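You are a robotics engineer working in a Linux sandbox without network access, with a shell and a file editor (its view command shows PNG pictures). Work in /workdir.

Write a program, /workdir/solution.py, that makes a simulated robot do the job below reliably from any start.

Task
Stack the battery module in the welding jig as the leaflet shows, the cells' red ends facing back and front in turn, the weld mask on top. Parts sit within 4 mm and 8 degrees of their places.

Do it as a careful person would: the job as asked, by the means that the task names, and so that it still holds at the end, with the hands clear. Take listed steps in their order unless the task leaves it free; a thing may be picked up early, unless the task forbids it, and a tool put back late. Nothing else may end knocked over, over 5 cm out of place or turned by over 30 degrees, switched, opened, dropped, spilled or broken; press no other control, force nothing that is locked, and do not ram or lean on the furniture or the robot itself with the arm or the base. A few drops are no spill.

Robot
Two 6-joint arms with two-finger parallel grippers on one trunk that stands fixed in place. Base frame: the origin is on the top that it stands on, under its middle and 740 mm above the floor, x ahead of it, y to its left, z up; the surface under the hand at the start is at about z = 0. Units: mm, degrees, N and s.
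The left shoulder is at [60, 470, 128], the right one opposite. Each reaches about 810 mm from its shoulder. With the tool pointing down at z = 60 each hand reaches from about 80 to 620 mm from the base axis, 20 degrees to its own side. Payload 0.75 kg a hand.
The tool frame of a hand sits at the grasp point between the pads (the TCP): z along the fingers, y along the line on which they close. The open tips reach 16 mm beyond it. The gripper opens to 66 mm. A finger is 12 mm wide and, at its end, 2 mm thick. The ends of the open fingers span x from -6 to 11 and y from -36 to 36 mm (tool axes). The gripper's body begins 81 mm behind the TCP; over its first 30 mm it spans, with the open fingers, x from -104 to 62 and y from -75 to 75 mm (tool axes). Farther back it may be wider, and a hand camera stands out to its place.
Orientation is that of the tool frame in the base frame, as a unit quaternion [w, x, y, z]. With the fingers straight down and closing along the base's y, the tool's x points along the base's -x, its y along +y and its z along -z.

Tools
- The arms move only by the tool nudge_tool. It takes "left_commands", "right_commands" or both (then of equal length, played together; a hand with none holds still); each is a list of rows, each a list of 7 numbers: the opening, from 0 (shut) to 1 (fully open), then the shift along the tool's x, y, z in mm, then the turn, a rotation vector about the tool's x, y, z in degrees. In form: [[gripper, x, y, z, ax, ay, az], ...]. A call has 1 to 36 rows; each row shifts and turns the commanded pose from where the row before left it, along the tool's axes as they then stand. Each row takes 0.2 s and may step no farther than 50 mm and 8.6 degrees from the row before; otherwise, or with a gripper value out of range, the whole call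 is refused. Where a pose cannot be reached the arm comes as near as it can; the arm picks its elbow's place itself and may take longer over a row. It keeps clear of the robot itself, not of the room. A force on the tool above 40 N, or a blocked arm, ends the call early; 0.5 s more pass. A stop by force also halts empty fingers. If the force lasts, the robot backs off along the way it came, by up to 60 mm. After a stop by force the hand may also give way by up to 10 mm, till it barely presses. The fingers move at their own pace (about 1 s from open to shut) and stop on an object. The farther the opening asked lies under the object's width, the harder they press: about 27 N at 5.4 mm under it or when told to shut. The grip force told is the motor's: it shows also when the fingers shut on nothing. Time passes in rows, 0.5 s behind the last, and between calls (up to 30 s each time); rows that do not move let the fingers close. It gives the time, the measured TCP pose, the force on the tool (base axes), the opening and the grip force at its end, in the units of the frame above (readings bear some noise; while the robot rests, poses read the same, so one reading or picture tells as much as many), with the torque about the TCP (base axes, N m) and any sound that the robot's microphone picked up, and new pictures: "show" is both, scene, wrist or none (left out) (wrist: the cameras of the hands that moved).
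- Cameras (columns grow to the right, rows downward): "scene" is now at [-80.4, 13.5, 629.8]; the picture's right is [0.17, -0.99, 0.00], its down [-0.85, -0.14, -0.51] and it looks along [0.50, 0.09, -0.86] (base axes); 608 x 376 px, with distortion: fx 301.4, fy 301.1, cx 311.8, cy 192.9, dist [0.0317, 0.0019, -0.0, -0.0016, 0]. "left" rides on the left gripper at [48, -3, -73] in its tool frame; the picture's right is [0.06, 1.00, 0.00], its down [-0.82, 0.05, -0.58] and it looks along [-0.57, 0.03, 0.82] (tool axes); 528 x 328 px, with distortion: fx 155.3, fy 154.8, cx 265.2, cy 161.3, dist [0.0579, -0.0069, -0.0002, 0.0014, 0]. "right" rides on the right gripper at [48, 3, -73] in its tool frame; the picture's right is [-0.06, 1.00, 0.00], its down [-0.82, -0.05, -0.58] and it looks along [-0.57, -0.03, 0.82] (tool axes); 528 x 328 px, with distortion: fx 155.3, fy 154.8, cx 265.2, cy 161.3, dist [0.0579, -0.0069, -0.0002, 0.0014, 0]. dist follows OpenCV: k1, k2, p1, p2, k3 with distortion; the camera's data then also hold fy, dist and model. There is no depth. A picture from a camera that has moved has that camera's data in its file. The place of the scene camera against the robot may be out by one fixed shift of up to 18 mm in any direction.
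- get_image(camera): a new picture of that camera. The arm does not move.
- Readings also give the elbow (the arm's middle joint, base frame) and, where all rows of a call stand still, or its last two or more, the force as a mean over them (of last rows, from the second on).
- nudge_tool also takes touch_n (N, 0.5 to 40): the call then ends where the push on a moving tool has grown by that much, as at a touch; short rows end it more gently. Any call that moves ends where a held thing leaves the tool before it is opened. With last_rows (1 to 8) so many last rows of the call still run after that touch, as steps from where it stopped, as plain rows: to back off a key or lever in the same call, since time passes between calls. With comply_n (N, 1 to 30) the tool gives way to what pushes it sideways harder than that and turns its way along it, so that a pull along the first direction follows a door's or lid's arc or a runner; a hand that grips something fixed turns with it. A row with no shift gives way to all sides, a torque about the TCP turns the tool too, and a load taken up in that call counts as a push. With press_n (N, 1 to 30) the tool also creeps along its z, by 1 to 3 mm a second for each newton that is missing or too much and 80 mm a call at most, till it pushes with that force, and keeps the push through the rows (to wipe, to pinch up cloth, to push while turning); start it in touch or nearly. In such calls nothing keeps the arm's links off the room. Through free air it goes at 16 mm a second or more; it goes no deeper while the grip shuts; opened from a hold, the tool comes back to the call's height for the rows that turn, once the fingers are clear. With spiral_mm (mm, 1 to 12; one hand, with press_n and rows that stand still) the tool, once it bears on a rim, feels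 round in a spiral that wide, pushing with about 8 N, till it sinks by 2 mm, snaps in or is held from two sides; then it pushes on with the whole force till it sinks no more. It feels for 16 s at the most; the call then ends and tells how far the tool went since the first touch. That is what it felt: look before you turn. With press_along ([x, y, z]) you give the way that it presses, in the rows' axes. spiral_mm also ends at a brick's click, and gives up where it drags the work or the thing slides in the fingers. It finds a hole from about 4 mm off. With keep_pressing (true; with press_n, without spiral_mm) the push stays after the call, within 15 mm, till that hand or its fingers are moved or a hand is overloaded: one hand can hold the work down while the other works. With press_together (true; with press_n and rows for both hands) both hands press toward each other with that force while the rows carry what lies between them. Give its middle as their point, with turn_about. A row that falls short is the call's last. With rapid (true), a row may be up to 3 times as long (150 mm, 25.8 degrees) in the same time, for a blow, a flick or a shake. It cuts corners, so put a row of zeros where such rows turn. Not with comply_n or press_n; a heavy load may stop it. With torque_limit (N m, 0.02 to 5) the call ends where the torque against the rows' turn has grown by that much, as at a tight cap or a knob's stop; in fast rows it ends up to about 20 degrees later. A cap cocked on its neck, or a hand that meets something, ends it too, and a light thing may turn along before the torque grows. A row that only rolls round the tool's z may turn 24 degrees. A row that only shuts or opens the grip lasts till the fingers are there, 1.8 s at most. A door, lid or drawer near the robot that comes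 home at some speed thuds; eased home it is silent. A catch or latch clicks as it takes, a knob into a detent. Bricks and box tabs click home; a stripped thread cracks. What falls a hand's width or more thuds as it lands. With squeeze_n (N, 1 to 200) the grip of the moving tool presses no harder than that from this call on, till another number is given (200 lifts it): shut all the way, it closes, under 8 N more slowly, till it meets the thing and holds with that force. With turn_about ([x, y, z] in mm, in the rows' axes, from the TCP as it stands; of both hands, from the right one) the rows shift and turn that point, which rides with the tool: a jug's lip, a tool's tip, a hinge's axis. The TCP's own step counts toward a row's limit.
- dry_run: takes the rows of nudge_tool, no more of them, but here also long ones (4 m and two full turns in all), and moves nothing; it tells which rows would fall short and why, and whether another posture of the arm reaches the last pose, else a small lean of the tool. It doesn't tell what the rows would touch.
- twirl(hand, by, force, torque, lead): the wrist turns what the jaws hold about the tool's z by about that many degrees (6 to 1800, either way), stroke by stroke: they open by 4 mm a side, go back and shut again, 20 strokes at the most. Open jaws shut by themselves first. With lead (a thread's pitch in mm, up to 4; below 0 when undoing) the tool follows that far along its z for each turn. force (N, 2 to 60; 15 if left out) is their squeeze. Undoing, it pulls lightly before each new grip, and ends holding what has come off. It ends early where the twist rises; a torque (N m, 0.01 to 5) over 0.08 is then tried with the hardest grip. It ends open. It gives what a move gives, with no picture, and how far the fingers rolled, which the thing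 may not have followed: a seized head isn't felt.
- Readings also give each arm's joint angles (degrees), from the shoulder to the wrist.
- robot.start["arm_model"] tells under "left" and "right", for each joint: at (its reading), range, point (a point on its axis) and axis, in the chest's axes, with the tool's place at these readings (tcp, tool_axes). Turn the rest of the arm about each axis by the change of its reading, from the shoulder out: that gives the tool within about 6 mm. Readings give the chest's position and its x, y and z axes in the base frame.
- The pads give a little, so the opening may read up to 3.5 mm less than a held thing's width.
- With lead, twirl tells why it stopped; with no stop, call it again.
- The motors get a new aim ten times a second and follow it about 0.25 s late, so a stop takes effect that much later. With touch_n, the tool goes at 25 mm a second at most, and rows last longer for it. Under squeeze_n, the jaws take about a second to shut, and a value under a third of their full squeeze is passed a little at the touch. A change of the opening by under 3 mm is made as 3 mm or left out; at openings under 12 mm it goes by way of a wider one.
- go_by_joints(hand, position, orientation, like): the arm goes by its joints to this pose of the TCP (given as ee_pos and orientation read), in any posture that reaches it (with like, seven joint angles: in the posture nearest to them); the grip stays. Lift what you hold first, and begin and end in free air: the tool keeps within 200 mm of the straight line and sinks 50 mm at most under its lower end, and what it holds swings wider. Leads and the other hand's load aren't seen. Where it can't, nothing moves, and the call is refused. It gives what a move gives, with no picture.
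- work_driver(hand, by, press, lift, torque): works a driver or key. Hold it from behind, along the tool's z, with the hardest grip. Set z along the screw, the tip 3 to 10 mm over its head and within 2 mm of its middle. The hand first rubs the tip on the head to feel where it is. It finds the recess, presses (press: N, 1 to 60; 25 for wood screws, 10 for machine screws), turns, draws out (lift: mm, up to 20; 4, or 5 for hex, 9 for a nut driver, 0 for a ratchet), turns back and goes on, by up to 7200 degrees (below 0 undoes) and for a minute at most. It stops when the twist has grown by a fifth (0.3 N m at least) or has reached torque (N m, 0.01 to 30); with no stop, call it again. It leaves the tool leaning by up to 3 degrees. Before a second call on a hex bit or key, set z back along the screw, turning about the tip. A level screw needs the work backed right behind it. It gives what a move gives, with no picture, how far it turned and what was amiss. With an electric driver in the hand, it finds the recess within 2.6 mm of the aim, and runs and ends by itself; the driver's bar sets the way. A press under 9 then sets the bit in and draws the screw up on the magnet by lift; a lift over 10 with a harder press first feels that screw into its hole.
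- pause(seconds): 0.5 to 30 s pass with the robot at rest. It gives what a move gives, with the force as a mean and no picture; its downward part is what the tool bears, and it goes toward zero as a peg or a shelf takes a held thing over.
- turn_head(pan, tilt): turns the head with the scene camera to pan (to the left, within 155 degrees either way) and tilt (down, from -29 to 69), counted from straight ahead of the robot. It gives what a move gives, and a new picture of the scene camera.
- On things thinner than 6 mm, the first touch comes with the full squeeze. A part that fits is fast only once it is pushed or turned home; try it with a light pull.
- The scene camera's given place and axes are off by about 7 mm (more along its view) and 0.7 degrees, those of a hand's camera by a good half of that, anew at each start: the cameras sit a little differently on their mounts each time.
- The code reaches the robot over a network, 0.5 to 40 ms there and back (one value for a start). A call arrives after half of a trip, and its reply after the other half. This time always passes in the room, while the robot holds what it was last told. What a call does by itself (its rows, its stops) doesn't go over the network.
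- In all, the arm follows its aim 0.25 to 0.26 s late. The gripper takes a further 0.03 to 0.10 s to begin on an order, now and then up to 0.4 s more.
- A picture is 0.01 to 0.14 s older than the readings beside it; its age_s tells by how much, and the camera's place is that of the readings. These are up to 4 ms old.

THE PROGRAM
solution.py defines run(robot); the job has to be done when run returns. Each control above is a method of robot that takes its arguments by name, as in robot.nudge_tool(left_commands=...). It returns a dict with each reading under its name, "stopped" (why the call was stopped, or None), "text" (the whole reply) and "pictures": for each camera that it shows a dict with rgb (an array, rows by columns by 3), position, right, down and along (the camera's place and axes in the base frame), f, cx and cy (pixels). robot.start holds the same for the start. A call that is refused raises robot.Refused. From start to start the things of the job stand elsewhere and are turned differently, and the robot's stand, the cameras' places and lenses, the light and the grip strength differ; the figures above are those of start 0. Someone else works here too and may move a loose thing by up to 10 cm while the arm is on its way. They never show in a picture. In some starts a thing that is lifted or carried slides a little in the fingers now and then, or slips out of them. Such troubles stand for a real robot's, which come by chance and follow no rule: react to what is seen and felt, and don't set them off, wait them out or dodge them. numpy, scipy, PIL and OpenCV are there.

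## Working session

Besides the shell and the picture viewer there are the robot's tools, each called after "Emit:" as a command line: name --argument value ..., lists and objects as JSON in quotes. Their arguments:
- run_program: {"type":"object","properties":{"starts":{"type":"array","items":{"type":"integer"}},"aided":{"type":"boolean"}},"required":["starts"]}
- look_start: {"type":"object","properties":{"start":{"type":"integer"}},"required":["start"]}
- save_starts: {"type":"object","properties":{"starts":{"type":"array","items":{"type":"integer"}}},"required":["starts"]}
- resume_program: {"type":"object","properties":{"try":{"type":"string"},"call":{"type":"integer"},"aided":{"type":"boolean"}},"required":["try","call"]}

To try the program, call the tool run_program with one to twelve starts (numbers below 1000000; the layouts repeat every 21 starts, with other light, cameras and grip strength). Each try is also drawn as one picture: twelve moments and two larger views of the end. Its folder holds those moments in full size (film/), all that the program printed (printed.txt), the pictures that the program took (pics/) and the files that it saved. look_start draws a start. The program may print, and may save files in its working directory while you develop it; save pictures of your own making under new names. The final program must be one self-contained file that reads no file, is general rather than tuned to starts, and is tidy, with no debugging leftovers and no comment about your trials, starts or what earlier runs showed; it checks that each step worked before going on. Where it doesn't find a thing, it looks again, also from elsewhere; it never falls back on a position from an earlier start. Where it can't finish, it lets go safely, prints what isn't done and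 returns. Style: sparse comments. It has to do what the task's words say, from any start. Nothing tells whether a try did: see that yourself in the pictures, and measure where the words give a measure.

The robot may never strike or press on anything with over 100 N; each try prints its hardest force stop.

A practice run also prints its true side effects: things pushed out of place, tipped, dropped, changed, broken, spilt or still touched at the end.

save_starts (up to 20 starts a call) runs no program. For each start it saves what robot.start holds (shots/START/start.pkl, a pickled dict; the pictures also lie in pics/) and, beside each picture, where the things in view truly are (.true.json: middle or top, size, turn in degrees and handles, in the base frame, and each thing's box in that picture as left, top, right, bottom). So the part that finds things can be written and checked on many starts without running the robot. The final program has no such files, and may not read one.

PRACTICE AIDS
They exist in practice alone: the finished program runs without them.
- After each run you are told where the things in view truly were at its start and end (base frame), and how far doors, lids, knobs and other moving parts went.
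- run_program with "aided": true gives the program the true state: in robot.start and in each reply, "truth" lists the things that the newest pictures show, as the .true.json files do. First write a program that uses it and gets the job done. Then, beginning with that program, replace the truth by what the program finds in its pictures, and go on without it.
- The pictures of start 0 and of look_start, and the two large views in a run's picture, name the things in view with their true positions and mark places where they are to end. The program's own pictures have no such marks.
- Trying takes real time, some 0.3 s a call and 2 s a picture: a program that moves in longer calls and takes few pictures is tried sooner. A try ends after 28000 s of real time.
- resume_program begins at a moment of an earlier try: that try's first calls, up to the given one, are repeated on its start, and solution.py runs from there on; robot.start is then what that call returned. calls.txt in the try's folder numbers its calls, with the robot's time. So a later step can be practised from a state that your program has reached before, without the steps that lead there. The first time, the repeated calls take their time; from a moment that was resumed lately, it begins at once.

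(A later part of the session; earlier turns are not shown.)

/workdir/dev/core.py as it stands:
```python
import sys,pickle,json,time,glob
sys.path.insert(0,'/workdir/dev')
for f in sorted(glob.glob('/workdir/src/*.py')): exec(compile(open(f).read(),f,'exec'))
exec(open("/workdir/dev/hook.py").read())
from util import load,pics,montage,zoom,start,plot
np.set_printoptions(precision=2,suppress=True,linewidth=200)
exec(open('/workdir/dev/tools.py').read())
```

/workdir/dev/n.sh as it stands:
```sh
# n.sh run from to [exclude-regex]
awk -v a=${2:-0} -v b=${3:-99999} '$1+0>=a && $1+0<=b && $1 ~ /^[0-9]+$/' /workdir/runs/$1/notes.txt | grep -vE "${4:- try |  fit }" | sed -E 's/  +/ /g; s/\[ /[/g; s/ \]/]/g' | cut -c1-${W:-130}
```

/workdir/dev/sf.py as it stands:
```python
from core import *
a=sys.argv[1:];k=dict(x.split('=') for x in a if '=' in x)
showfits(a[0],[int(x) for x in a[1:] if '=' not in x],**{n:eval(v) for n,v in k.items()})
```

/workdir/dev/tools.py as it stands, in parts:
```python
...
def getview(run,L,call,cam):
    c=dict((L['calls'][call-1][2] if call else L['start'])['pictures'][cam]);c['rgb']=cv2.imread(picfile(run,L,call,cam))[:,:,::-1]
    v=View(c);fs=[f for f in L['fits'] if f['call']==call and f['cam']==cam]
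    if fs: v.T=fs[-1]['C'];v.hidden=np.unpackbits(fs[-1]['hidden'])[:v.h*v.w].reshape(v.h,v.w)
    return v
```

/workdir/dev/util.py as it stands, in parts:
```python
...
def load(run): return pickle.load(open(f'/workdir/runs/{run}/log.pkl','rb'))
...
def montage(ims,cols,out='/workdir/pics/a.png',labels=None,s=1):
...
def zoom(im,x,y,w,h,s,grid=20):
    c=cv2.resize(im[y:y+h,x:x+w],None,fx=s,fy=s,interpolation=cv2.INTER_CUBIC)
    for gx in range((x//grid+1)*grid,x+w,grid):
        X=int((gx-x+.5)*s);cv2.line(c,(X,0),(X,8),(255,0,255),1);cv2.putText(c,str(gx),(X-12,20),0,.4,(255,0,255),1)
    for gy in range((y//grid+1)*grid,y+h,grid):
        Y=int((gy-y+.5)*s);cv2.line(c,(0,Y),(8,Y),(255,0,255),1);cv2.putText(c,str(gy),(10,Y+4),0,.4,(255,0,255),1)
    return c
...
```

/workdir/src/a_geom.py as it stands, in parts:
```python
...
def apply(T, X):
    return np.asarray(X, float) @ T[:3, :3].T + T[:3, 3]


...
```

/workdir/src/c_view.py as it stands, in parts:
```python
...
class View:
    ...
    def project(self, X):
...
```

```bash
cd /workdir; ls runs/015_start24 | head -20; W=170 bash dev/n.sh 015_start24 395 470 ' try '
```

```text
calls.txt
film
film.png
log.pkl
notes.txt
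pics
printed.txt
solution.py
395 grip miss [0.7 0.1 0.4 0.3 0.2 0.2]
396 width 55.80
398 fit 136 cell held 0.56 140 [-0.3 0.1 -0.5 0.6 0.3 -0.] chi 1.21
400 fit 137 cell held 0.43 143 [-0.1 -0.4 0.2 -0.4 0.1 -0.] chi 1.02
400 fit 138 cell held 0.44 142 [-0.1 -0.5 0.4 -0.5 0.1 -0.1] chi 0.35
400 fit 139 jig 0.64 63 [-0.2 1.4 0.2 0.2 0. -0.] chi 1.33
402 fit 140 cell held 0.40 141 [-0. -0.9 0.3 -0.6 0. -0.] chi 1.42
402 fit 141 cell held 0.41 140 [-0.1 -1.4 0.6 -0.9 0.1 0.1] chi 0.29
402 fit 142 jig 0.62 66 [0.2 0.5 0.1 0. -0. -0.] chi 0.97
406 tipped [-1.4 1.8 -1.6 0.4 0.1 -0.]
407 slid [0.2 -3.8 -3.1 0.5 -0.1 0.1]
408 entry 102 0 -17.56 [1.1 -1. 0. -0.5 -0.3 -0.1]
410 fit 143 cell held 0.45 112 [0. -0.1 -0.4 -0. -0. -0.] chi 0.71
410 fit 144 cell held 0.45 113 [0. 0.2 -0.8 0.3 0. -0.3] chi 0.50
410 fit 145 jig 0.41 67 [-0. 0.3 0.7 0. 0. 0.] chi 1.28
417 tipped [1.7 -0.3 0.5 0.2 -0.2 0.2]
418 slid [-3. -0.3 1.3 -0.3 -0.3 -0.1]
419 entry 58.60 0 -10.64 [-0.5 0.4 -0. -0.1 0.2 -0.4]
421 seat 1.21 [-0.5 1.1 -1.2 0.4 0. 0.]
422 seat 1.20 [-0.4 1.7 -1.2 0.5 0. 0.]
423 seat 1.31 [-0.5 1.9 -1.3 0.8 0.3 0.]
425 seat 1.34 [-0.6 0.8 -1.3 -0.1 0.2 -0.]
427 seat 0.91 [-0.1 -0.6 -0.9 0. -0.1 0.1]
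431 fit 146 jig 0.55 132 [0.1 0.3 -0.1 0. 0. 0.] chi 0.60
431 fit 147 cell 0.57 104 [-0. 0.8 1.1 -0.2 0.1 -0.2] chi 1.26
431 placed cell True [-0. 0.6 1. -0.2 0.1 -0.2]
431 checkpoint 12
431 carry cell left 3.92 [0. 48.4 12. 0. 0. 180.] lean 0.00 56 0.00
433 fit 148 tray 0.70 53 [0.2 -1.1 0.6 -0.1 0. 0.1] chi 1.32
433 fit 149 cell 0.66 121 [0.1 -0.2 0.1 0.5 -0. 0.1] chi 0.65
435 fit 150 tray 0.71 51 [-0.1 -0.4 0.2 -0. 0. 0.] chi 0.87
435 fit 151 cell 0.65 129 [0. -0.1 -0.1 0.1 0. -0.] chi 0.56
437 grip miss [-0.3 -0.4 0.8 -0.3 0.2 0.1]
438 width 55.80
440 fit 152 cell held 0.20 132 [0.2 -0.2 0.2 -0.4 -0.2 -0.1] chi 0.67
440 fit 153 cell held 0.58 137 [0.2 -0.5 -14.2 -0.4 -0.1 0.3] chi 3.51
441 STOPPED stopped in row 9 (left hand): the held thing left the tool; the commanded pose is now the measured one
441 TROUBLE the left arm stopped: stopped in row 9 (left hand): the held thing left the tool; the commanded pose is now the measured one
445 fit 154 tray 0.31 75 [1.7 0.4 -0.6 0.1 -0.3 -0.2] chi 2.11
445 fit 155 cell 0.29 134 [-2.6 3. 1.2 2.9 -4.1 -3.] chi 2.99
447 leads cell 0.15 [510. 553.] cell 0.15 [438. 550.]
449 fit 156 jig 0.54 214 [-1.6 -10.3 8.1 0. 0.1 0.1] chi 1.33
449 leads cell 0.44 [351. 373.] cell 0.44 [354. 409.]
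455 leads
458 leads
461 leads cell 0.15 [519. 556.] cell 0.14 [480. 559.]
464 leads cell 0.26 [561. -557.] cell 0.26 [594. -575.]
466 confirm cell 0.04 96.93 0.43 [565.5 -590.8 0. -0. -0. -90.3]
466 confirm cell 0.02 168.76 0.24 [527.9 -599.6 0. 0. 0. 0.3]
468 confirm cell 0.01 111.27 0.21 [596.2 -613.6 0. 0. 0. -76.]
468 confirm cell 0.06 162.49 0.26 [555.5 -624.1 0. 0. 0. 0.1]
470 leads cell 0.42 [465. -632.] cell 0.42 [582. -638.]
```

View /workdir/start0/pics/000_scene.png

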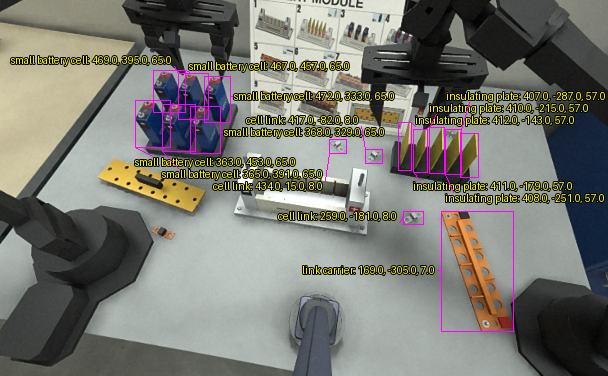

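```bash
cd /workdir/dev; python sf.py 015_start24 136 151 152 153 155 143 s=2 "crop=(100,0,330,220)" cols=3; sed -n 436,446p ../runs/015_start24/calls.txt | cut -c1-250; python - <<'E'
from core import *
L=load('015_start24')
for i in range(434,443):
    n,k,d=L['calls'][i]
    print(i+1,n,len(k.get('left_commands',[])),d['time'],d['left_ee_pos'],d['left_contact_force'],d['left_gripper_width'],d['left_grasp_force'],[x for x in d if 'sound' in x or 'hear' in x])
print(L['calls'][440][2]['text'])
E
```

```text
436 834.5 s nudge_tool
437 835.8 s nudge_tool
438 837.4 s nudge_tool
439 839.5 s nudge_tool
440 840.2 s nudge_tool
441 843.4 s nudge_tool
442 844.5 s nudge_tool
443 845.6 s nudge_tool
444 849.6 s nudge_tool
445 850.3 s nudge_tool
446 852.5 s nudge_tool
435 nudge_tool 1 832.6 [446.0, 405.6, 143.7] [0.5, 0.5, 2.4] 65.6 0.1 []
436 nudge_tool 7 834.5 [445.1, 405.1, 114.2] [1.6, 0.7, 1.1] 65.6 0.1 []
437 nudge_tool 4 835.8 [445.4, 405.3, 110.3] [0.2, 0.0, 0.5] 65.6 0.0 []
438 nudge_tool 2 837.4 [445.3, 405.3, 110.0] [-0.3, -0.1, 4.7] 55.8 30.0 []
439 nudge_tool 8 839.5 [441.5, 405.7, 141.8] [0.3, -0.8, -6.7] 55.8 30.6 []
440 nudge_tool 1 840.2 [441.6, 405.6, 142.1] [-0.4, -0.8, -6.0] 55.8 30.0 []
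441 nudge_tool 36 843.4 [442.3, 378.7, 293.5] [-0.3, 0.2, -0.3] 0.0 16.2 ['heard']
442 nudge_tool 3 844.5 [442.2, 378.7, 293.5] [-0.4, -0.8, 0.0] 0.0 16.5 []
443 nudge_tool 2 845.6 [441.9, 379.2, 293.4] [-0.6, -0.2, -0.2] 10.0 0.2 []
time: 843.4
left_ee_pos: [442.3, 378.7, 293.5]
left_orientation: [-0.009, -0.603, 0.798, -0.003]
left_contact_force: [-0.3, 0.2, -0.3]
left_moment: [0.03, -0.07, 0.04]
left_gripper_width: 0.0
left_grasp_force: 16.2
left_joint angles: [12.9, 8.8, 0.0, 66.2, 1.1, 105.4, 87.4]
left_elbow: [161.9, 446.8, 415.0]
right_ee_pos: [318.5, -474.1, 317.6]
right_orientation: [0.073, -0.039, 0.996, 0.014]
right_contact_force: [-1.4, 1.2, -0.1]
right_moment: [0.02, 0.02, 0.01]
right_gripper_width: 12.9
right_grasp_force: 0.2
right_joint angles: [-2.7, -22.0, 0.0, 95.2, 2.3, 98.6, -6.7]
right_elbow: [3.2, -466.9, 428.0]
left joints allow a turn about the tool's z of: [260.0, -80.0]
chest position: [0.1, -0.1, 128.0]
chest axes: [[1.0, 0.0, 0.0], [0.0, 1.0, 0.0], [0.0, 0.0, 1.0]]
head pan, tilt: [0.0, 58.0]
heard: thud
stopped in row 9 (left hand): the held thing left the tool; the commanded pose is now the measured one
```

View /workdir/pics/a.png

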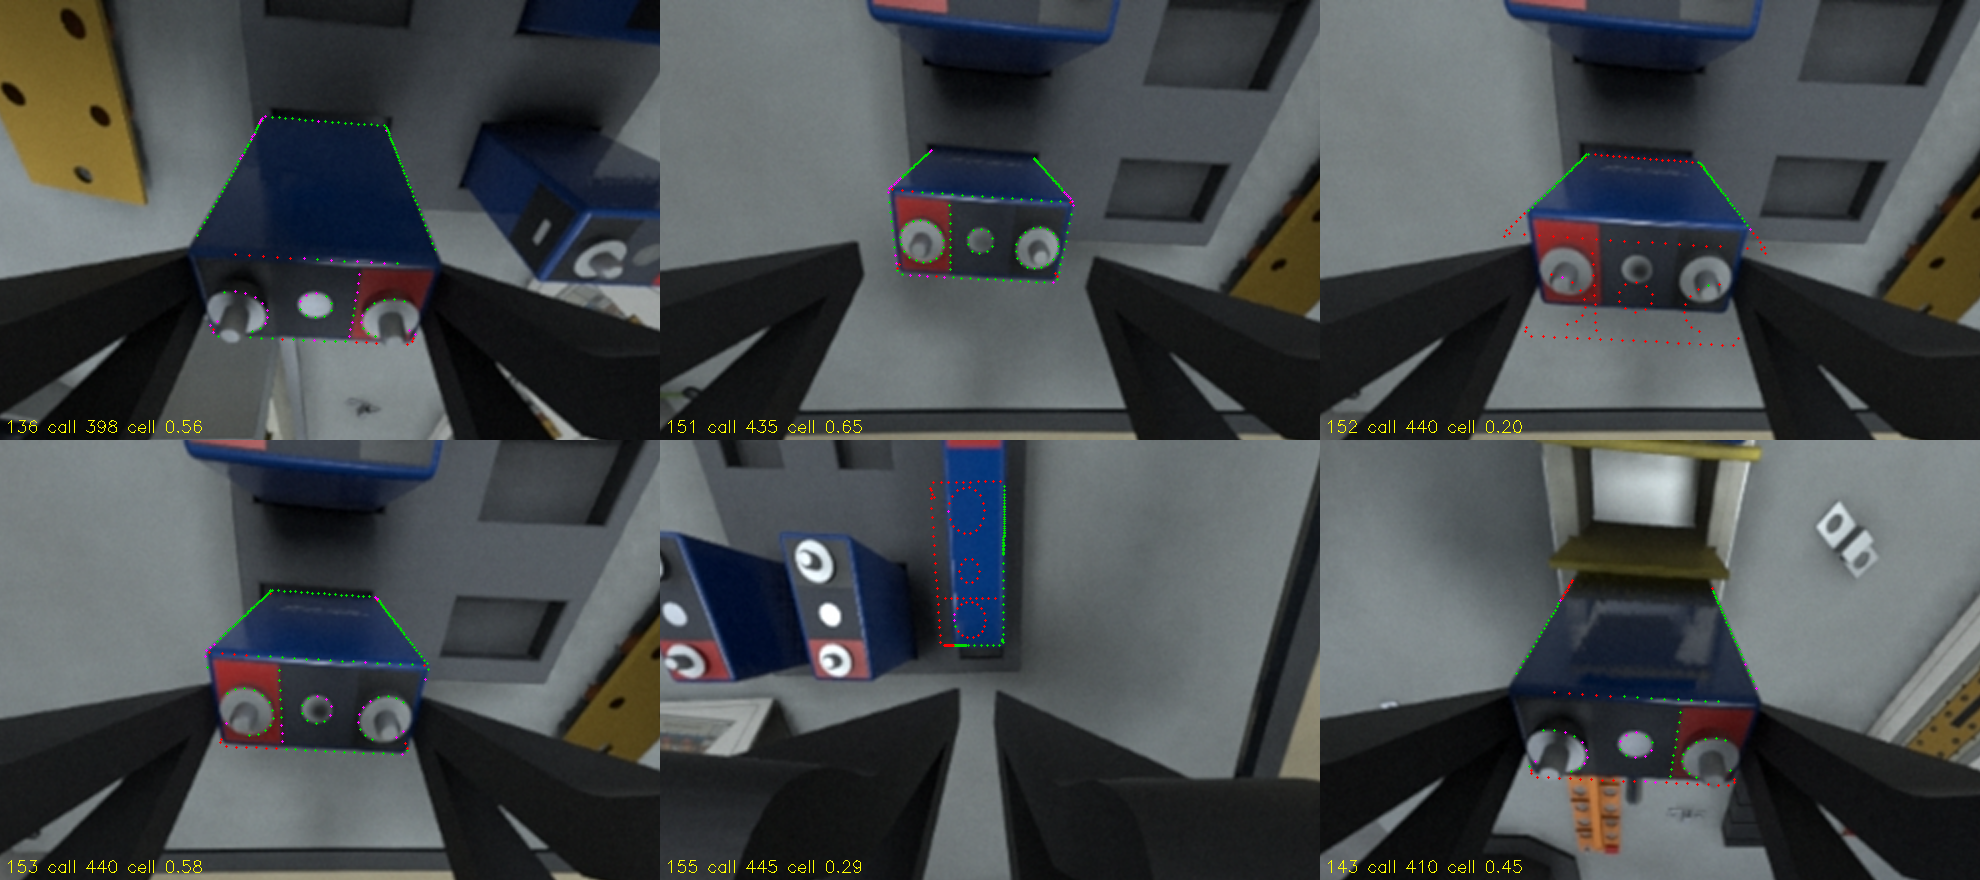

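```bash
cd /workdir; for r in 21 23 24; do echo == $r; W=150 bash dev/n.sh 015_start$r 0 420 ' try |leads|confirm|fit [0-9]+ (jig|rack|tray|stand|link|carrier|mask|red|black|cell)|seat|tipped|slid|grip miss|width|checkp|cell' | head -64; done
```

```text
== 21
3 jig 0.52 252.94
3 sweep tray 0.60 [414. 400. 0. 0. 0. 0.]
3 sweep rack 0.78 [405. -212. 0. 0. 0. 0.]
3 sweep carrier 0.99 [168. -305. 0. 0. 0. -76.]
3 sweep mask 1.00 [222. 430. 0. 0. 0. 168.]
13 offsets left 5 [0.4 -0.2 -0.2 -1.1 -0.8 0.9] [250.6 70.6 -0.1 -0. -0. -0.1]
24 offsets right 5 [0.7 -0. -0.5 -2.2 0.1 -2.3] [248.7 67.9 -0.2 -0. -0. -0.2]
55 carry plate right 3.91 [0. -64.6 12. 0. 0. 0.] lean 0.00 3 0.00
58 fit 26 plate 0.68 52 [0.5 -0.9 -0. -0.7 -0. -0.] chi 1.10
60 fit 28 plate 0.76 64 [-0.2 -0.7 0.2 -0.4 0.1 0.1] chi 1.13
66 fit 29 plate held 0.65 63 [-0.3 0.2 0.3 0.3 0.4 0.5] chi 1.19
68 fit 30 plate held 0.50 61 [0.4 -0.3 -0.2 -0.2 0. -0.] chi 1.33
70 fit 32 plate held 0.53 62 [0.1 -0.2 -0.1 -0.1 0.1 -0.] chi 0.97
75 peck True [-0.5 0.2 1. -0.1 -0.3 -0.]
76 entry 58.60 0 -5.60 [-0.2 -0.6 -0. 0.2 -0.4 -0.1]
82 fit 35 plate 0.69 62 [-0.1 -0.4 0.1 -0.1 -0.1 -0.3] chi 0.64
82 placed plate True [-0.1 -0.4 0.1 -0.1 -0.1 -0.3]
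82 carry plate left 5.03 [0. 64.6 12. 0. 0. 0.] lean 0.00 3 0.00
85 fit 37 plate 0.62 62 [0.1 0.6 -0.4 0.2 0.1 0.4] chi 0.92
87 fit 39 plate 0.67 65 [0.2 0.1 -0. 0.1 0. -0.2] chi 0.57
100 fit 40 plate held 0.54 58 [1.1 -0.2 -0.2 -0.1 -0.7 0.3] chi 0.77
102 fit 41 plate held 0.57 58 [-0.3 0.3 0. 0.2 0.2 -0.] chi 1.39
104 fit 43 plate held 0.57 59 [-0.5 0.1 0.2 0.1 0.3 -0.] chi 0.78
116 peck False [1.3 -0.8 0.9 -0.3 -0.2 0.4]
117 entry 58.60 0 -1.02 [-0.6 1.6 -0. 0.2 0.1 0.4]
119 fit 45 plate held 0.57 59 [-0.2 0.1 0.2 0.1 0.1 -0.] chi 0.54
127 peck True [-0.5 -0.3 -0.6 -0.1 -0.1 0.1]
128 entry 58.60 1 -0.22 [-1.5 2.5 -0. 0.4 0.1 0.1]
130 fit 47 plate held 0.59 59 [-0.5 -0. 0.1 0. 0.3 0.] chi 0.58
138 peck True [-0.5 -0. 0.1 0.2 -0.2 -0.3]
139 entry 58.60 2 -4.73 [-0.6 0.2 -0. 0.2 -0.2 -0.3]
145 fit 50 plate 0.74 75 [-0. -0.5 -0.1 -0.1 -0. -0.2] chi 0.69
145 placed plate True [-0. -0.5 -0.1 -0.1 -0. -0.2]
145 carry plate right 4.12 [0. -64.6 12. 0. 0. 0.] lean 0.00 3 0.00
148 fit 52 plate 0.71 82 [0.3 0.2 0.3 -0. 0. 0.2] chi 0.45
150 fit 54 plate 0.68 64 [-0.2 -0.8 0.1 -0.4 0.1 -0.2] chi 1.46
160 fit 55 plate held 0.65 60 [-0.1 0.4 0.4 0.3 0.5 0.4] chi 1.21
162 fit 56 plate held 0.45 62 [0.4 -0.2 -0.1 -0.3 -0.2 -0.1] chi 1.80
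162 fit 57 plate held 0.56 60 [1.5 -0.8 -5.5 -0.5 -0.4 -0.1] chi 1.69
164 fit 59 plate held 0.57 60 [0.1 -0.2 -0.1 -0.1 -0. 0.] chi 0.59
167 peck True [0.1 0.2 -0.3 0.1 -0.1 -0.]
168 entry 58.60 0 -3.69 [-1.1 -0.5 -0. 0.3 -0. 0.1]
174 fit 62 plate 0.66 63 [-0.1 -0.2 -0.1 -0.3 -0.1 -0.2] chi 0.51
174 placed plate True [-0.1 -0.2 -0.1 -0.3 -0.1 -0.2]
174 carry plate left 5.03 [0. 32.3 12. 0. 0. 0.] lean 0.00 3 0.00
177 fit 64 plate 0.68 61 [-0. 0.8 -0.4 0.3 0.1 0.5] chi 1.08
179 fit 66 plate 0.61 65 [0.2 0.3 -0.1 0.2 0. -0.] chi 0.88
184 fit 67 plate held 0.55 59 [1.2 -0.4 0.1 -0.3 -0.7 0.] chi 0.77
186 fit 68 plate held 0.49 61 [-0.5 0.2 -0. 0.3 0.4 0.1] chi 1.74
186 fit 69 plate held 0.54 61 [-0.9 0.6 -0.4 0.5 0.7 0.2] chi 1.00
188 fit 71 plate held 0.56 60 [-0.3 0. 0.6 0.1 0.1 0.] chi 0.47
200 peck True [-0.1 0.4 -0.5 0. -0.1 0.1]
201 entry 58.60 0 -4.54 [-0. 0.1 -0. -0.1 -0.2 0.1]
207 fit 74 plate 0.73 74 [-0.1 -0. 0.1 0.2 -0.1 -0.2] chi 0.36
207 placed plate True [-0.1 -0. 0. 0.2 -0.1 -0.2]
207 carry plate right 4.34 [0. -64.6 12. 0. 0. 0.] lean 0.00 3 0.00
210 fit 76 plate 0.72 78 [0.4 -0.2 0.2 -0.1 0.1 0.2] chi 0.45
212 fit 78 plate 0.71 63 [-0.2 -1. 0. -0.4 0.2 -0.2] chi 1.45
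222 fit 79 plate held 0.64 59 [-0.3 0.1 -0. 0.1 0.5 0.4] chi 0.96
224 fit 80 plate held 0.52 60 [0.4 -0.2 -0.1 -0.1 0. -0.] chi 1.16
226 fit 82 plate held 0.56 60 [-0.1 -0.1 -0. -0.1 0.1 -0.] chi 0.66
229 peck True [0.2 -0.5 -0.9 -0.2 -0.2 -0.]
230 entry 58.60 0 -4.97 [-0.6 -0.2 -0. 0. -0.1 0.1]
236 fit 85 plate 0.72 66 [0. 0.1 0.3 -0. 0. -0.2] chi 0.37
== 23
3 jig 0.58 244.38
3 sweep tray 0.63 [345. 259. 0. 0. 0. 4.]
3 sweep rack 0.72 [378. -299. 0. 0. 0. 176.]
3 sweep carrier 1.00 [105. -275. 0. 0. 0. 52.]
3 sweep mask 1.00 [195. 301. 0. 0. 0. 0.]
11 offsets left 4 [-1.3 -1. 0.4 1.6 2.9 -5.2] [194.4 -26.4 -0.1 0. -0. 0.2]
20 offsets right 4 [-0.4 -0.1 -0.5 2. 1.5 2.7] [193.2 -27.7 -0.1 0. -0. 0.2]
88 carry plate right 3.27 [0. 64.6 12. 0. 0. 0.] lean 0.00 3 0.00
90 fit 24 plate 0.74 78 [-0. 1.5 0.1 1.1 -0.1 0.2] chi 1.56
92 fit 26 plate 0.76 67 [-0. 0.4 -0.1 0.3 -0.2 -0.1] chi 1.19
100 fit 27 plate held 0.57 59 [0.9 -0.8 -0.5 0. -0.3 -0.2] chi 2.49
103 fit 28 plate held 0.43 61 [-0.3 -0.7 -0.3 -0.1 0.1 -0.] chi 2.94
103 fit 29 plate held 0.61 62 [0.9 -1.4 -3.3 -0.6 -1. -0.] chi 1.97
105 fit 31 plate held 0.52 62 [0.4 0.4 -0.3 0.2 -0.2 0.1] chi 1.82
117 peck True [0.5 -0.2 -0.1 0. -0.4 0.5]
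118 entry 58.60 0 0.84 [0.6 -2.1 0. -0.3 -0.4 0.5]
120 fit 33 plate held 0.13 61 [0. 0.4 1. 0. 0.1 0.] chi 2.03
120 fit 34 plate held 0.67 92 [22.5 1.8 -3.2 0.6 -14.9 0.1] chi 3.52
132 peck False [-0.2 -1. -2.2 -0.3 0.5 0.2]
133 entry 58.60 1 -4.54 [1.4 -1.2 0. 0.3 0.1 0.4]
139 fit 37 plate 0.52 93 [0.1 -0.4 0.3 -0.6 -0. -3.1] chi 3.25
139 placed plate True [0. -0.4 0.3 -0.5 -0. -3.1]
139 carry plate right 3.42 [0. 32.3 12. 0. 0. 0.] lean 0.00 3 0.00
141 fit 39 plate 0.66 59 [0.6 0.2 -0.3 0.6 -0.1 0.1] chi 0.89
143 fit 41 plate 0.64 67 [0.2 0.5 -0.5 0.2 -0.1 0.] chi 0.93
151 fit 42 plate held 0.61 59 [-0.6 0.1 0.2 0.2 0.3 0.4] chi 1.08
154 fit 43 plate held 0.53 61 [-0. -0.4 -0.1 -0.2 0. -0.1] chi 1.74
156 fit 45 plate held 0.57 60 [-0.1 -0.3 -0. -0.1 0.1 -0.] chi 1.33
168 peck True [-0.3 -0.5 -0.3 -0.2 0.1 -0.1]
169 entry 58.60 0 -5.62 [-0.6 -0.8 -0. 0.2 -0. -0.1]
175 fit 48 plate 0.66 64 [-0.1 -1.1 -0.4 -0.5 -0. -0.4] chi 1.55
175 placed plate True [-0.1 -1. -0.3 -0.5 -0. -0.4]
175 carry plate right 3.59 [0. 0. 12. 0. 0. 0.] lean 0.00 3 0.00
177 fit 50 plate 0.68 59 [0.7 0.1 -0.3 0.4 -0. 0.1] chi 0.72
179 fit 52 plate 0.62 68 [0.3 0.2 -0.5 0.2 -0.1 -0.1] chi 0.93
188 fit 53 plate held 0.68 59 [-1.6 0.1 0.2 0.2 0.6 0.4] chi 1.18
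191 fit 54 plate held 0.57 60 [-0.1 -0.4 -0.1 -0.2 -0. -0.1] chi 1.73
193 fit 56 plate held 0.60 60 [-0. -0.3 0. -0.1 -0. -0.] chi 1.23
199 peck True [0.1 0.3 0.2 -0. -0.1 -0.1]
200 entry 58.60 0 -0.60 [-0.8 -2.8 -0. -0.4 -0.2 0.]
202 fit 58 plate held 0.61 60 [-0.2 -0.2 -0. -0.1 0.1 0.] chi 0.96
207 peck True [-0.2 -0. 0.2 0.1 0.2 0.]
208 entry 58.60 1 -4.76 [0. -0.5 -0. 0.2 0.1 0.1]
214 fit 61 plate 0.67 64 [-0.2 -0.6 -0.3 -0.4 -0.1 -0.4] chi 1.03
214 placed plate True [-0.2 -0.5 -0.2 -0.4 -0.1 -0.4]
214 carry plate right 3.78 [0. -32.3 12. 0. 0. 0.] lean 0.00 3 0.00
216 fit 63 plate 0.71 59 [0.9 0.5 -0.2 0.5 0. 0.2] chi 0.91
218 fit 65 plate 0.64 68 [0.3 0.3 -0.5 0.1 -0. -0.1] chi 0.88
223 fit 66 plate held 0.69 59 [-1. -0. 0.3 0. 0.6 0.3] chi 0.81
226 fit 67 plate held 0.59 58 [0.1 -0.3 -0.2 -0.2 -0.1 -0.] chi 1.41
228 fit 69 plate held 0.63 58 [-0. -0.2 -0.1 -0.1 -0. -0.] chi 0.93
231 peck True [0.4 0.3 -0.1 0.2 -0.2 -0.]
232 entry 58.60 0 -4.55 [-0.8 -0.1 -0. 0.2 0. -0.1]
238 fit 72 plate 0.72 64 [-0.1 -0.4 -0.1 -0.3 -0.1 -0.1] chi 0.74
238 placed plate True [-0.1 -0.4 -0.1 -0.3 -0.1 -0.1]
238 carry plate right 4.00 [0. -64.6 12. 0. 0. 0.] lean 0.00 3 0.00
240 fit 74 plate 0.71 60 [0.9 0.4 -0.3 0.5 0.1 0.2] chi 0.94
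242 fit 76 plate 0.65 67 [0.2 -0. -0.5 0.1 0. -0.1] chi 0.79
250 fit 77 plate held 0.69 59 [-1. -0. 0.3 0.1 0.7 0.3] chi 0.83
253 fit 78 plate held 0.61 60 [0.1 -0.3 0. -0.2 -0.1 -0.1] chi 1.23
255 fit 80 plate held 0.62 59 [-0.1 -0.2 0. -0.1 -0. -0.] chi 1.06
256 peck True [0.4 -0.1 -0.4 -0.2 0. 0.4]
257 entry 58.60 0 -6.29 [0.2 0.2 0. -0.1 0.1 0.4]
263 fit 83 plate 0.73 65 [0. -0.3 0.2 -0.4 0.1 -0.] chi 0.66
== 24
3 jig 0.57 261.10
3 sweep tray 0.63 [390. 337. 0. 0. 0. -4.]
3 sweep rack 0.72 [405. -257. 0. 0. 0. 0.]
3 sweep carrier 1.00 [204. -293. 0. 0. 0. 0.]
3 sweep mask 1.00 [213. 367. 0. 0. 0. 168.]
13 offsets left 5 [0.4 -0. -0.4 -0.9 0.3 0.4] [247.8 19.9 -0.2 -0. -0. 0.]
24 offsets right 5 [0.4 -0.4 0. -0.3 -1.5 5.] [249.8 20.4 -0.2 -0. -0. 0.3]
97 carry plate right 3.82 [0. -32.3 12. 0. 0. 0.] lean 0.00 3 0.00
99 fit 26 plate 0.64 57 [-0.1 -0.7 -0.1 -0.8 -0.1 -0.3] chi 1.12
101 fit 28 plate 0.73 84 [-0.4 -0.7 -0. -0.3 0.1 0.2] chi 1.06
110 fit 29 plate held 0.62 60 [1.1 0.1 -0.2 0.2 0. 0.2] chi 1.31
112 fit 30 plate held 0.34 60 [0.2 -0.3 -0.2 -0.2 0.1 -0.] chi 1.56
112 fit 31 plate held 0.49 60 [0.6 -1. -1.3 -0.6 0.1 -0.1] chi 1.33
114 fit 33 plate held 0.52 60 [-0.1 0. 0.1 0. -0. -0.] chi 0.31
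123 peck True [-0.2 0.3 -1.1 -0.1 -0. -0.1]
124 entry 58.60 0 -6.29 [0. 0.1 -0. 0.1 -0.2 -0.2]
130 fit 36 plate 0.67 68 [-0.1 -0.4 0.2 -0.5 -0.1 -0.3] chi 0.93
130 placed plate True [-0.1 -0.3 0.2 -0.5 -0.1 -0.3]
130 carry plate left 5.18 [0. 64.6 12. 0. 0. 0.] lean 0.00 3 0.00
133 fit 38 plate 0.76 77 [0.1 -0.2 -0.1 -0.1 0. 0.3] chi 0.38
135 fit 40 plate 0.66 66 [0.1 0.4 -0.1 0.2 0. 0.3] chi 1.22
149 fit 41 plate held 0.51 57 [0.4 -0.8 -0.2 -0.5 0.3 -0.2] chi 1.36
151 fit 42 plate held 0.52 67 [-0.1 0.1 -0.3 0.2 0.4 -0.] chi 1.21
153 fit 44 plate held 0.54 68 [-0.1 0.1 -0.2 0.1 0.3 0.] chi 0.89
162 peck True [-0.5 -0.2 -0.2 0.2 -0.1 -0.3]
163 entry 58.60 0 -6.24 [-0.7 0.2 -0. 0.2 -0.1 -0.3]
169 fit 47 plate 0.69 65 [-0. -0.1 0.1 -0.2 -0. -0.2] chi 0.36
169 placed plate True [-0. -0.1 0.1 -0.2 -0. -0.2]
169 carry plate right 6.87 [0. 32.3 12. 0. 0. 0.] lean 20.00 3 0.00
172 fit 49 plate 0.73 105 [-0.8 -1.6 0.6 -1.1 -0.1 0.4] chi 1.91
174 fit 51 plate 0.75 111 [-0.5 -0.4 0.5 -0.3 -0. -0.3] chi 1.45
183 fit 52 plate held 0.61 97 [1.7 -0.2 -0.2 -0.2 -1.2 -0.1] chi 0.88
185 fit 53 plate held 0.43 96 [0.5 -0.1 0. -0.1 -0.2 -0.2] chi 1.47
185 fit 54 plate held 0.51 93 [0.7 -0.5 0.8 -0.5 -2.8 -0.9] chi 2.15
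187 fit 56 plate held 0.56 93 [-0.2 0. -0. -0.1 -0.2 -0.1] chi 0.78
189 peck True [0.5 0.2 -0.8 0. 0.2 -0.1]
190 entry 58.60 0 -2.71 [-0.8 0.2 -0. 0.3 0.3 -0.3]
197 fit 59 plate 0.65 102 [0.6 -0.7 -0.4 -0.1 0.6 -0.4] chi 1.53
197 placed plate True [0.6 -0.6 -0.4 -0.1 0.6 -0.4]
197 carry plate right 4.14 [0. 0. 12. 0. 0. 0.] lean 0.00 3 0.00
199 fit 61 plate 0.73 58 [-0.4 0.2 -0. 0.1 0. -0.] chi 0.28
201 fit 63 plate 0.69 65 [-0. -0.4 -0. -0.3 0.1 0.] chi 0.97
210 fit 64 plate held 0.61 59 [0.7 -0.1 -0.2 -0. 0.1 0.2] chi 0.89
213 fit 65 plate held 0.50 60 [0.7 -0.2 -0.3 -0.2 -0.2 -0.1] chi 1.63
215 fit 67 plate held 0.54 62 [0.2 -0.1 -0.2 -0.1 0.1 -0.1] chi 1.10
216 peck True [0.3 0.4 -0.6 -0.1 -0.1 0.1]
217 entry 58.60 0 -5.49 [0.4 0.1 0. 0.3 -0.3 0.1]
223 fit 70 plate 0.67 64 [0. -0.4 -0.6 -0.2 0.1 -0.4] chi 0.86
223 placed plate True [0. -0.4 -0.5 -0.2 0.1 -0.4]
223 carry plate right 4.33 [0. -32.3 12. 0. 0. 0.] lean 0.00 3 0.00
225 fit 72 plate 0.70 59 [-0.4 -0.8 -0. -0.6 0. -0.1] chi 0.98
227 fit 74 plate 0.62 82 [0.4 -0.3 -0. -0.3 0.1 0.3] chi 1.18
237 fit 75 plate held 0.60 62 [0.2 0.2 -0.3 0.2 0.2 0.1] chi 0.74
239 fit 76 plate held 0.37 63 [0.3 -0.3 -0.2 -0.3 -0. -0.] chi 1.70
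239 fit 77 plate held 0.51 59 [0.7 -1. -1.3 -0.6 -0.1 0.] chi 1.29
241 fit 79 plate held 0.53 60 [-0.1 -0.1 0.1 -0. 0.1 0.] chi 0.29
253 peck False [1.7 0.7 0.3 0.2 -0.3 -0.4]
254 entry 58.60 0 -1.40 [0.5 -1.8 0. -0.3 -0. -0.3]
256 fit 81 plate held 0.49 60 [0. 0. 0.1 0. -0.2 -0.1] chi 0.61
256 fit 82 plate held 0.50 59 [0.1 0.1 0.1 0.1 -0.3 -0.2] chi 0.38
267 peck True [-0.4 0.3 1.1 0.3 0.3 -0.5]
268 entry 58.60 1 -0.87 [-1.5 -3.3 -0. -0.3 0.5 -0.6]
270 fit 84 plate held 0.50 61 [-0.3 -0.2 0. -0.1 0.2 -0.] chi 0.85
270 fit 85 plate held 0.51 56 [0.2 -0.4 -1.6 -0.2 0.1 0.] chi 0.63
```

```bash
cd /workdir/dev; python sf.py 015_start24 28 29 30 31 33 52 56 36 s=4 "crop=(205,50,120,140)" cols=4
```

```text
(no output)
```

View /workdir/pics/a.png

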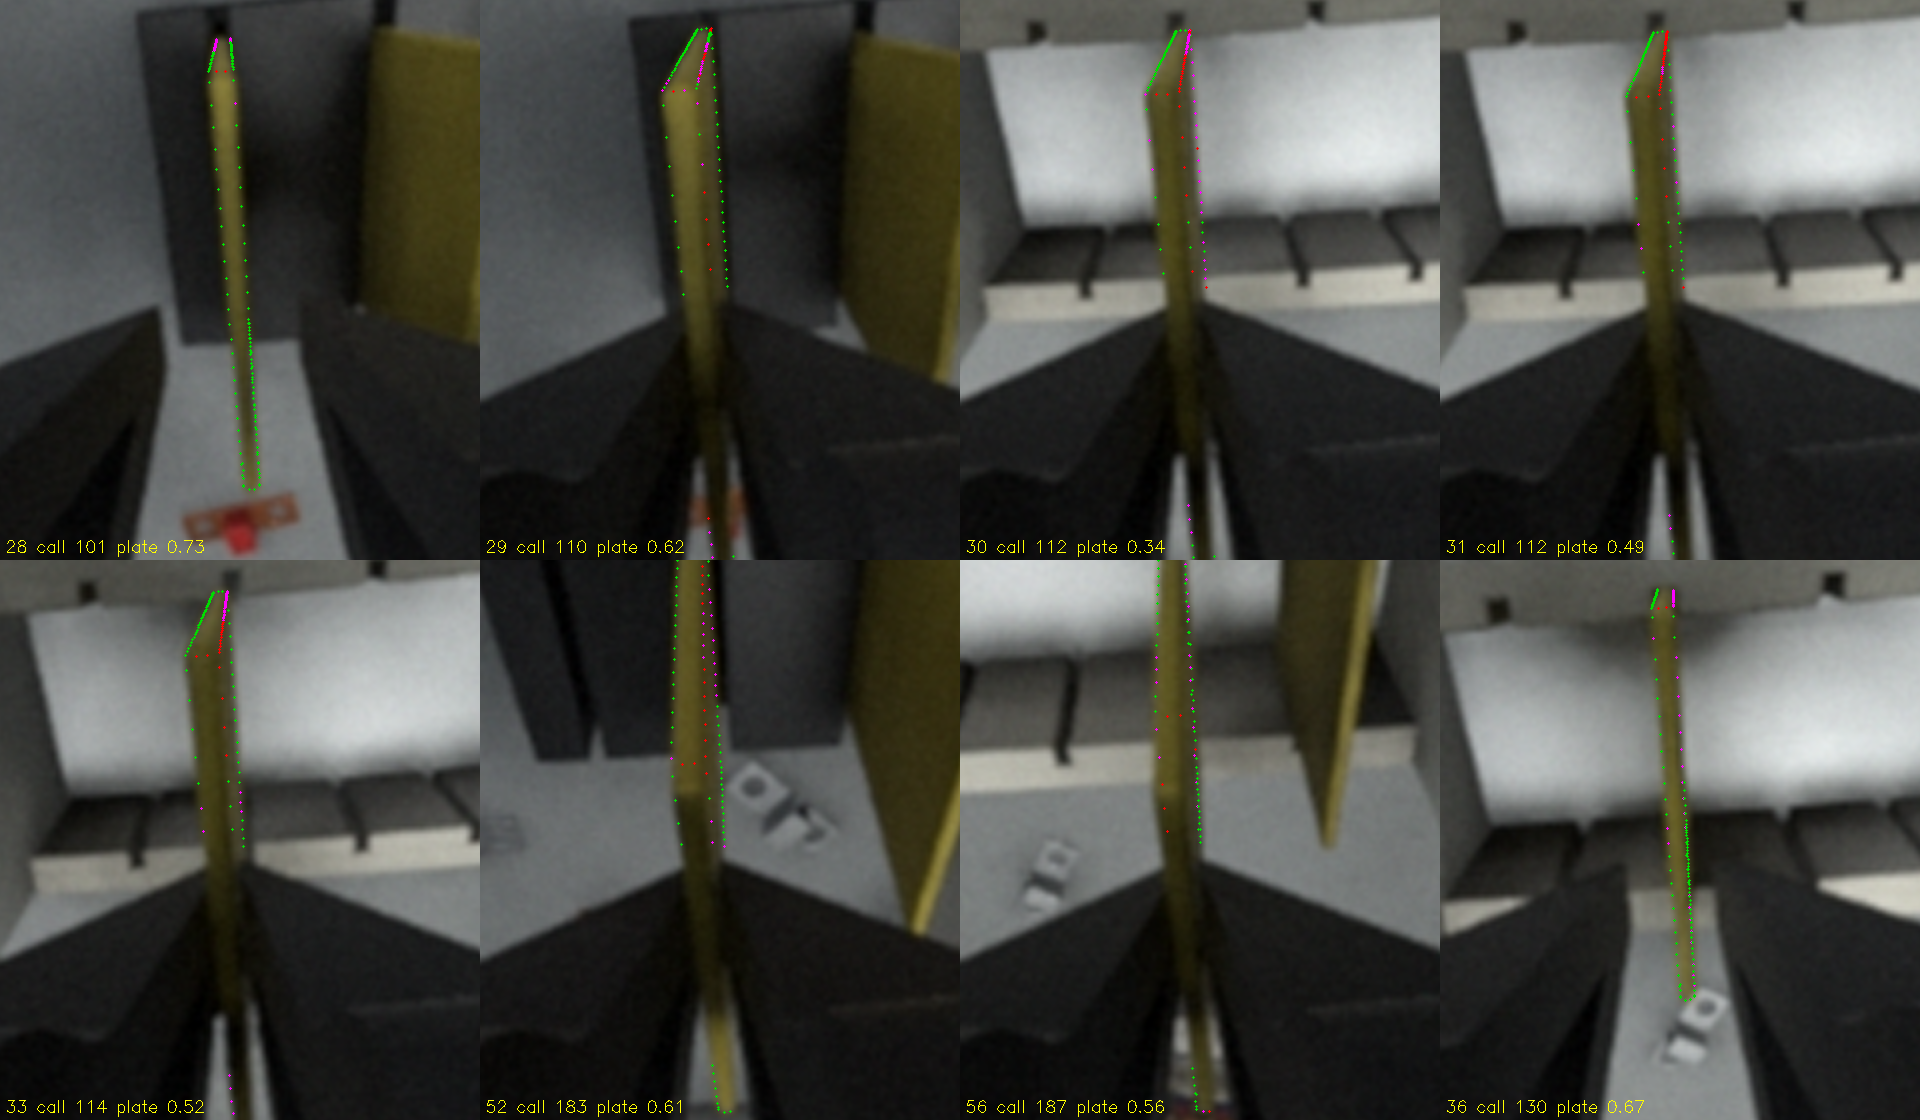

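```bash
cd /workdir/dev; python - <<'E'
from core import *
ims=[];lab=[]
for run,ids in (('015_start24',(29,33,44,56,67)),('015_start23',(31,34,45,56,69))):
    L=load(run)
    for i in ids:
        f=L['fits'][i];v=getview(run,L,f['call'],f['cam'])
        im=np.clip(v.rgb*1.5,0,255).astype('uint8');s=3
        x0,y0,w,h=205,0,120,300
        c=cv2.resize(im[y0:y0+h,x0:x0+w],None,fx=s,fy=s,interpolation=cv2.INTER_CUBIC)
        for X in [(x,y,z) for x in (-33,33) for z in (0,102) for y in (-1.5,1.5)]:
            u=v.project(apply(f['T'],X));cv2.circle(c,(int((u[0]+.5-x0)*s),int((u[1]+.5-y0)*s)),2,(255,0,0) if X[2] else (0,0,255),-1)
        ims.append(c);lab.append(f'{run[-2:]} {i}')
montage(ims,5,labels=lab)
E
```

```text
(no output)
```

View /workdir/pics/a.png

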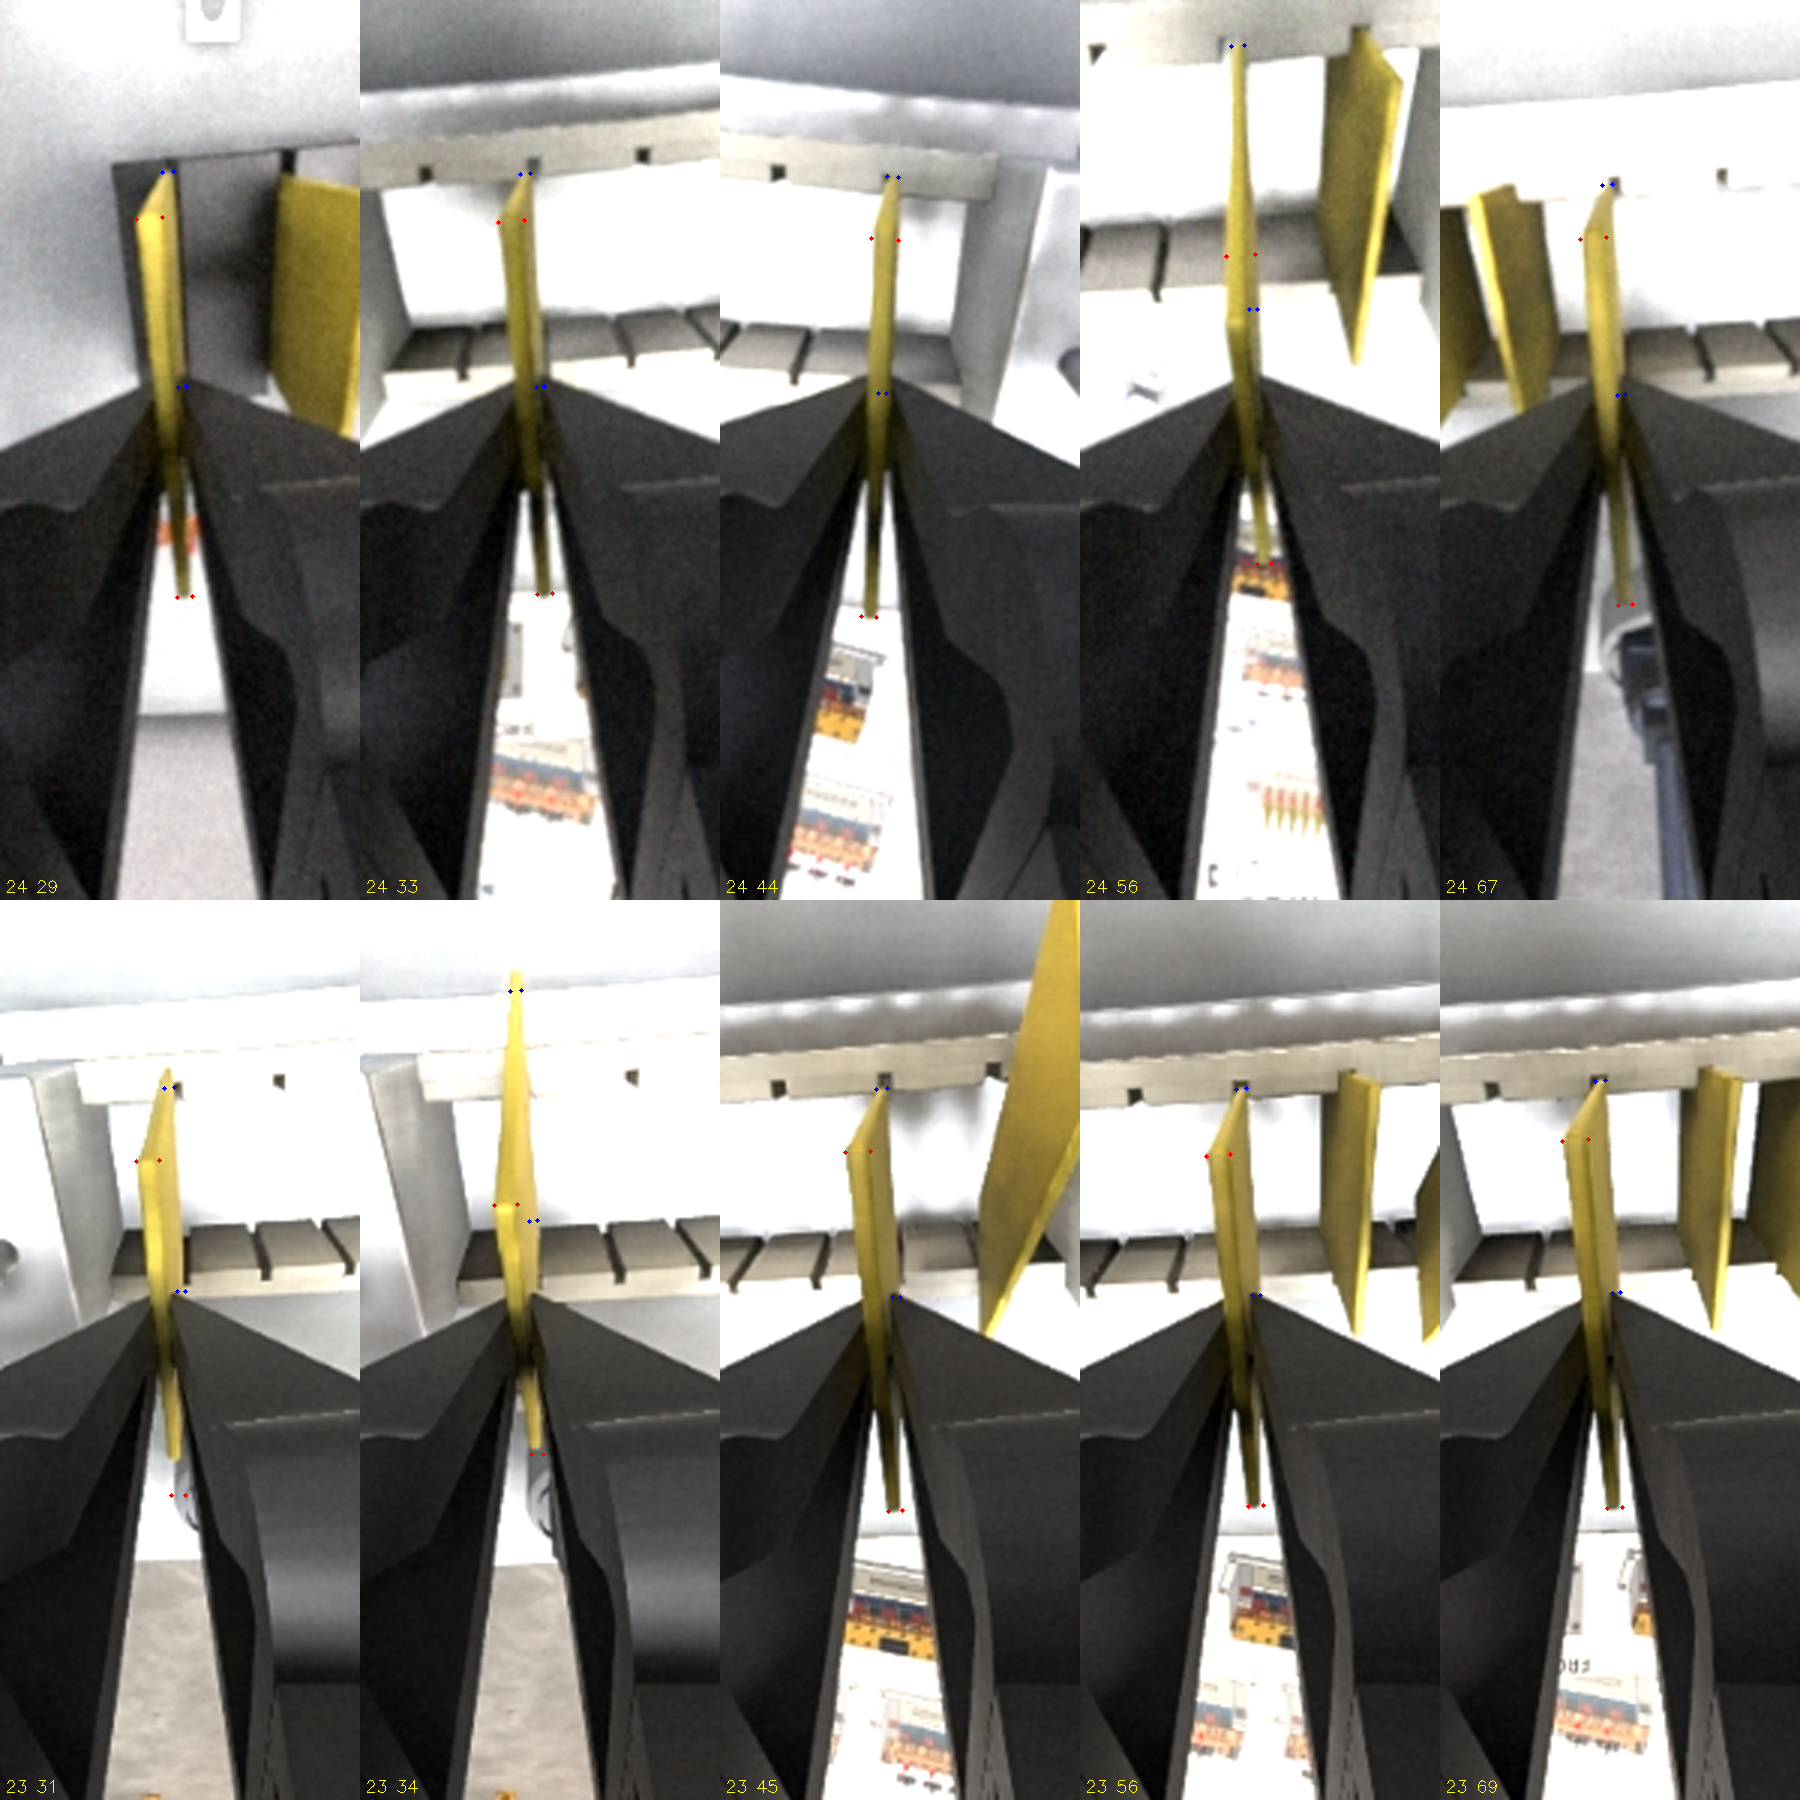

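```bash
cd /workdir/dev; python - <<'E'
from core import *
ims=[];lab=[]
for run,ids in (('015_start24',(136,143,151)),('015_start23',None)):
    L=load(run)
    if ids is None: ids=[i for i,f in enumerate(L['fits']) if f['kind']=='cell' and f['held']][0:20:7][:3]
    for i in ids:
        f=L['fits'][i];v=getview(run,L,f['call'],f['cam'])
        im=np.clip(v.rgb*1.4,0,255).astype('uint8')
        ims.append(zoom(im,185,50,150,140,4));lab.append(f'{run[-2:]} {i}')
montage(ims,3,labels=lab)
E
```

```text
(no output)
```

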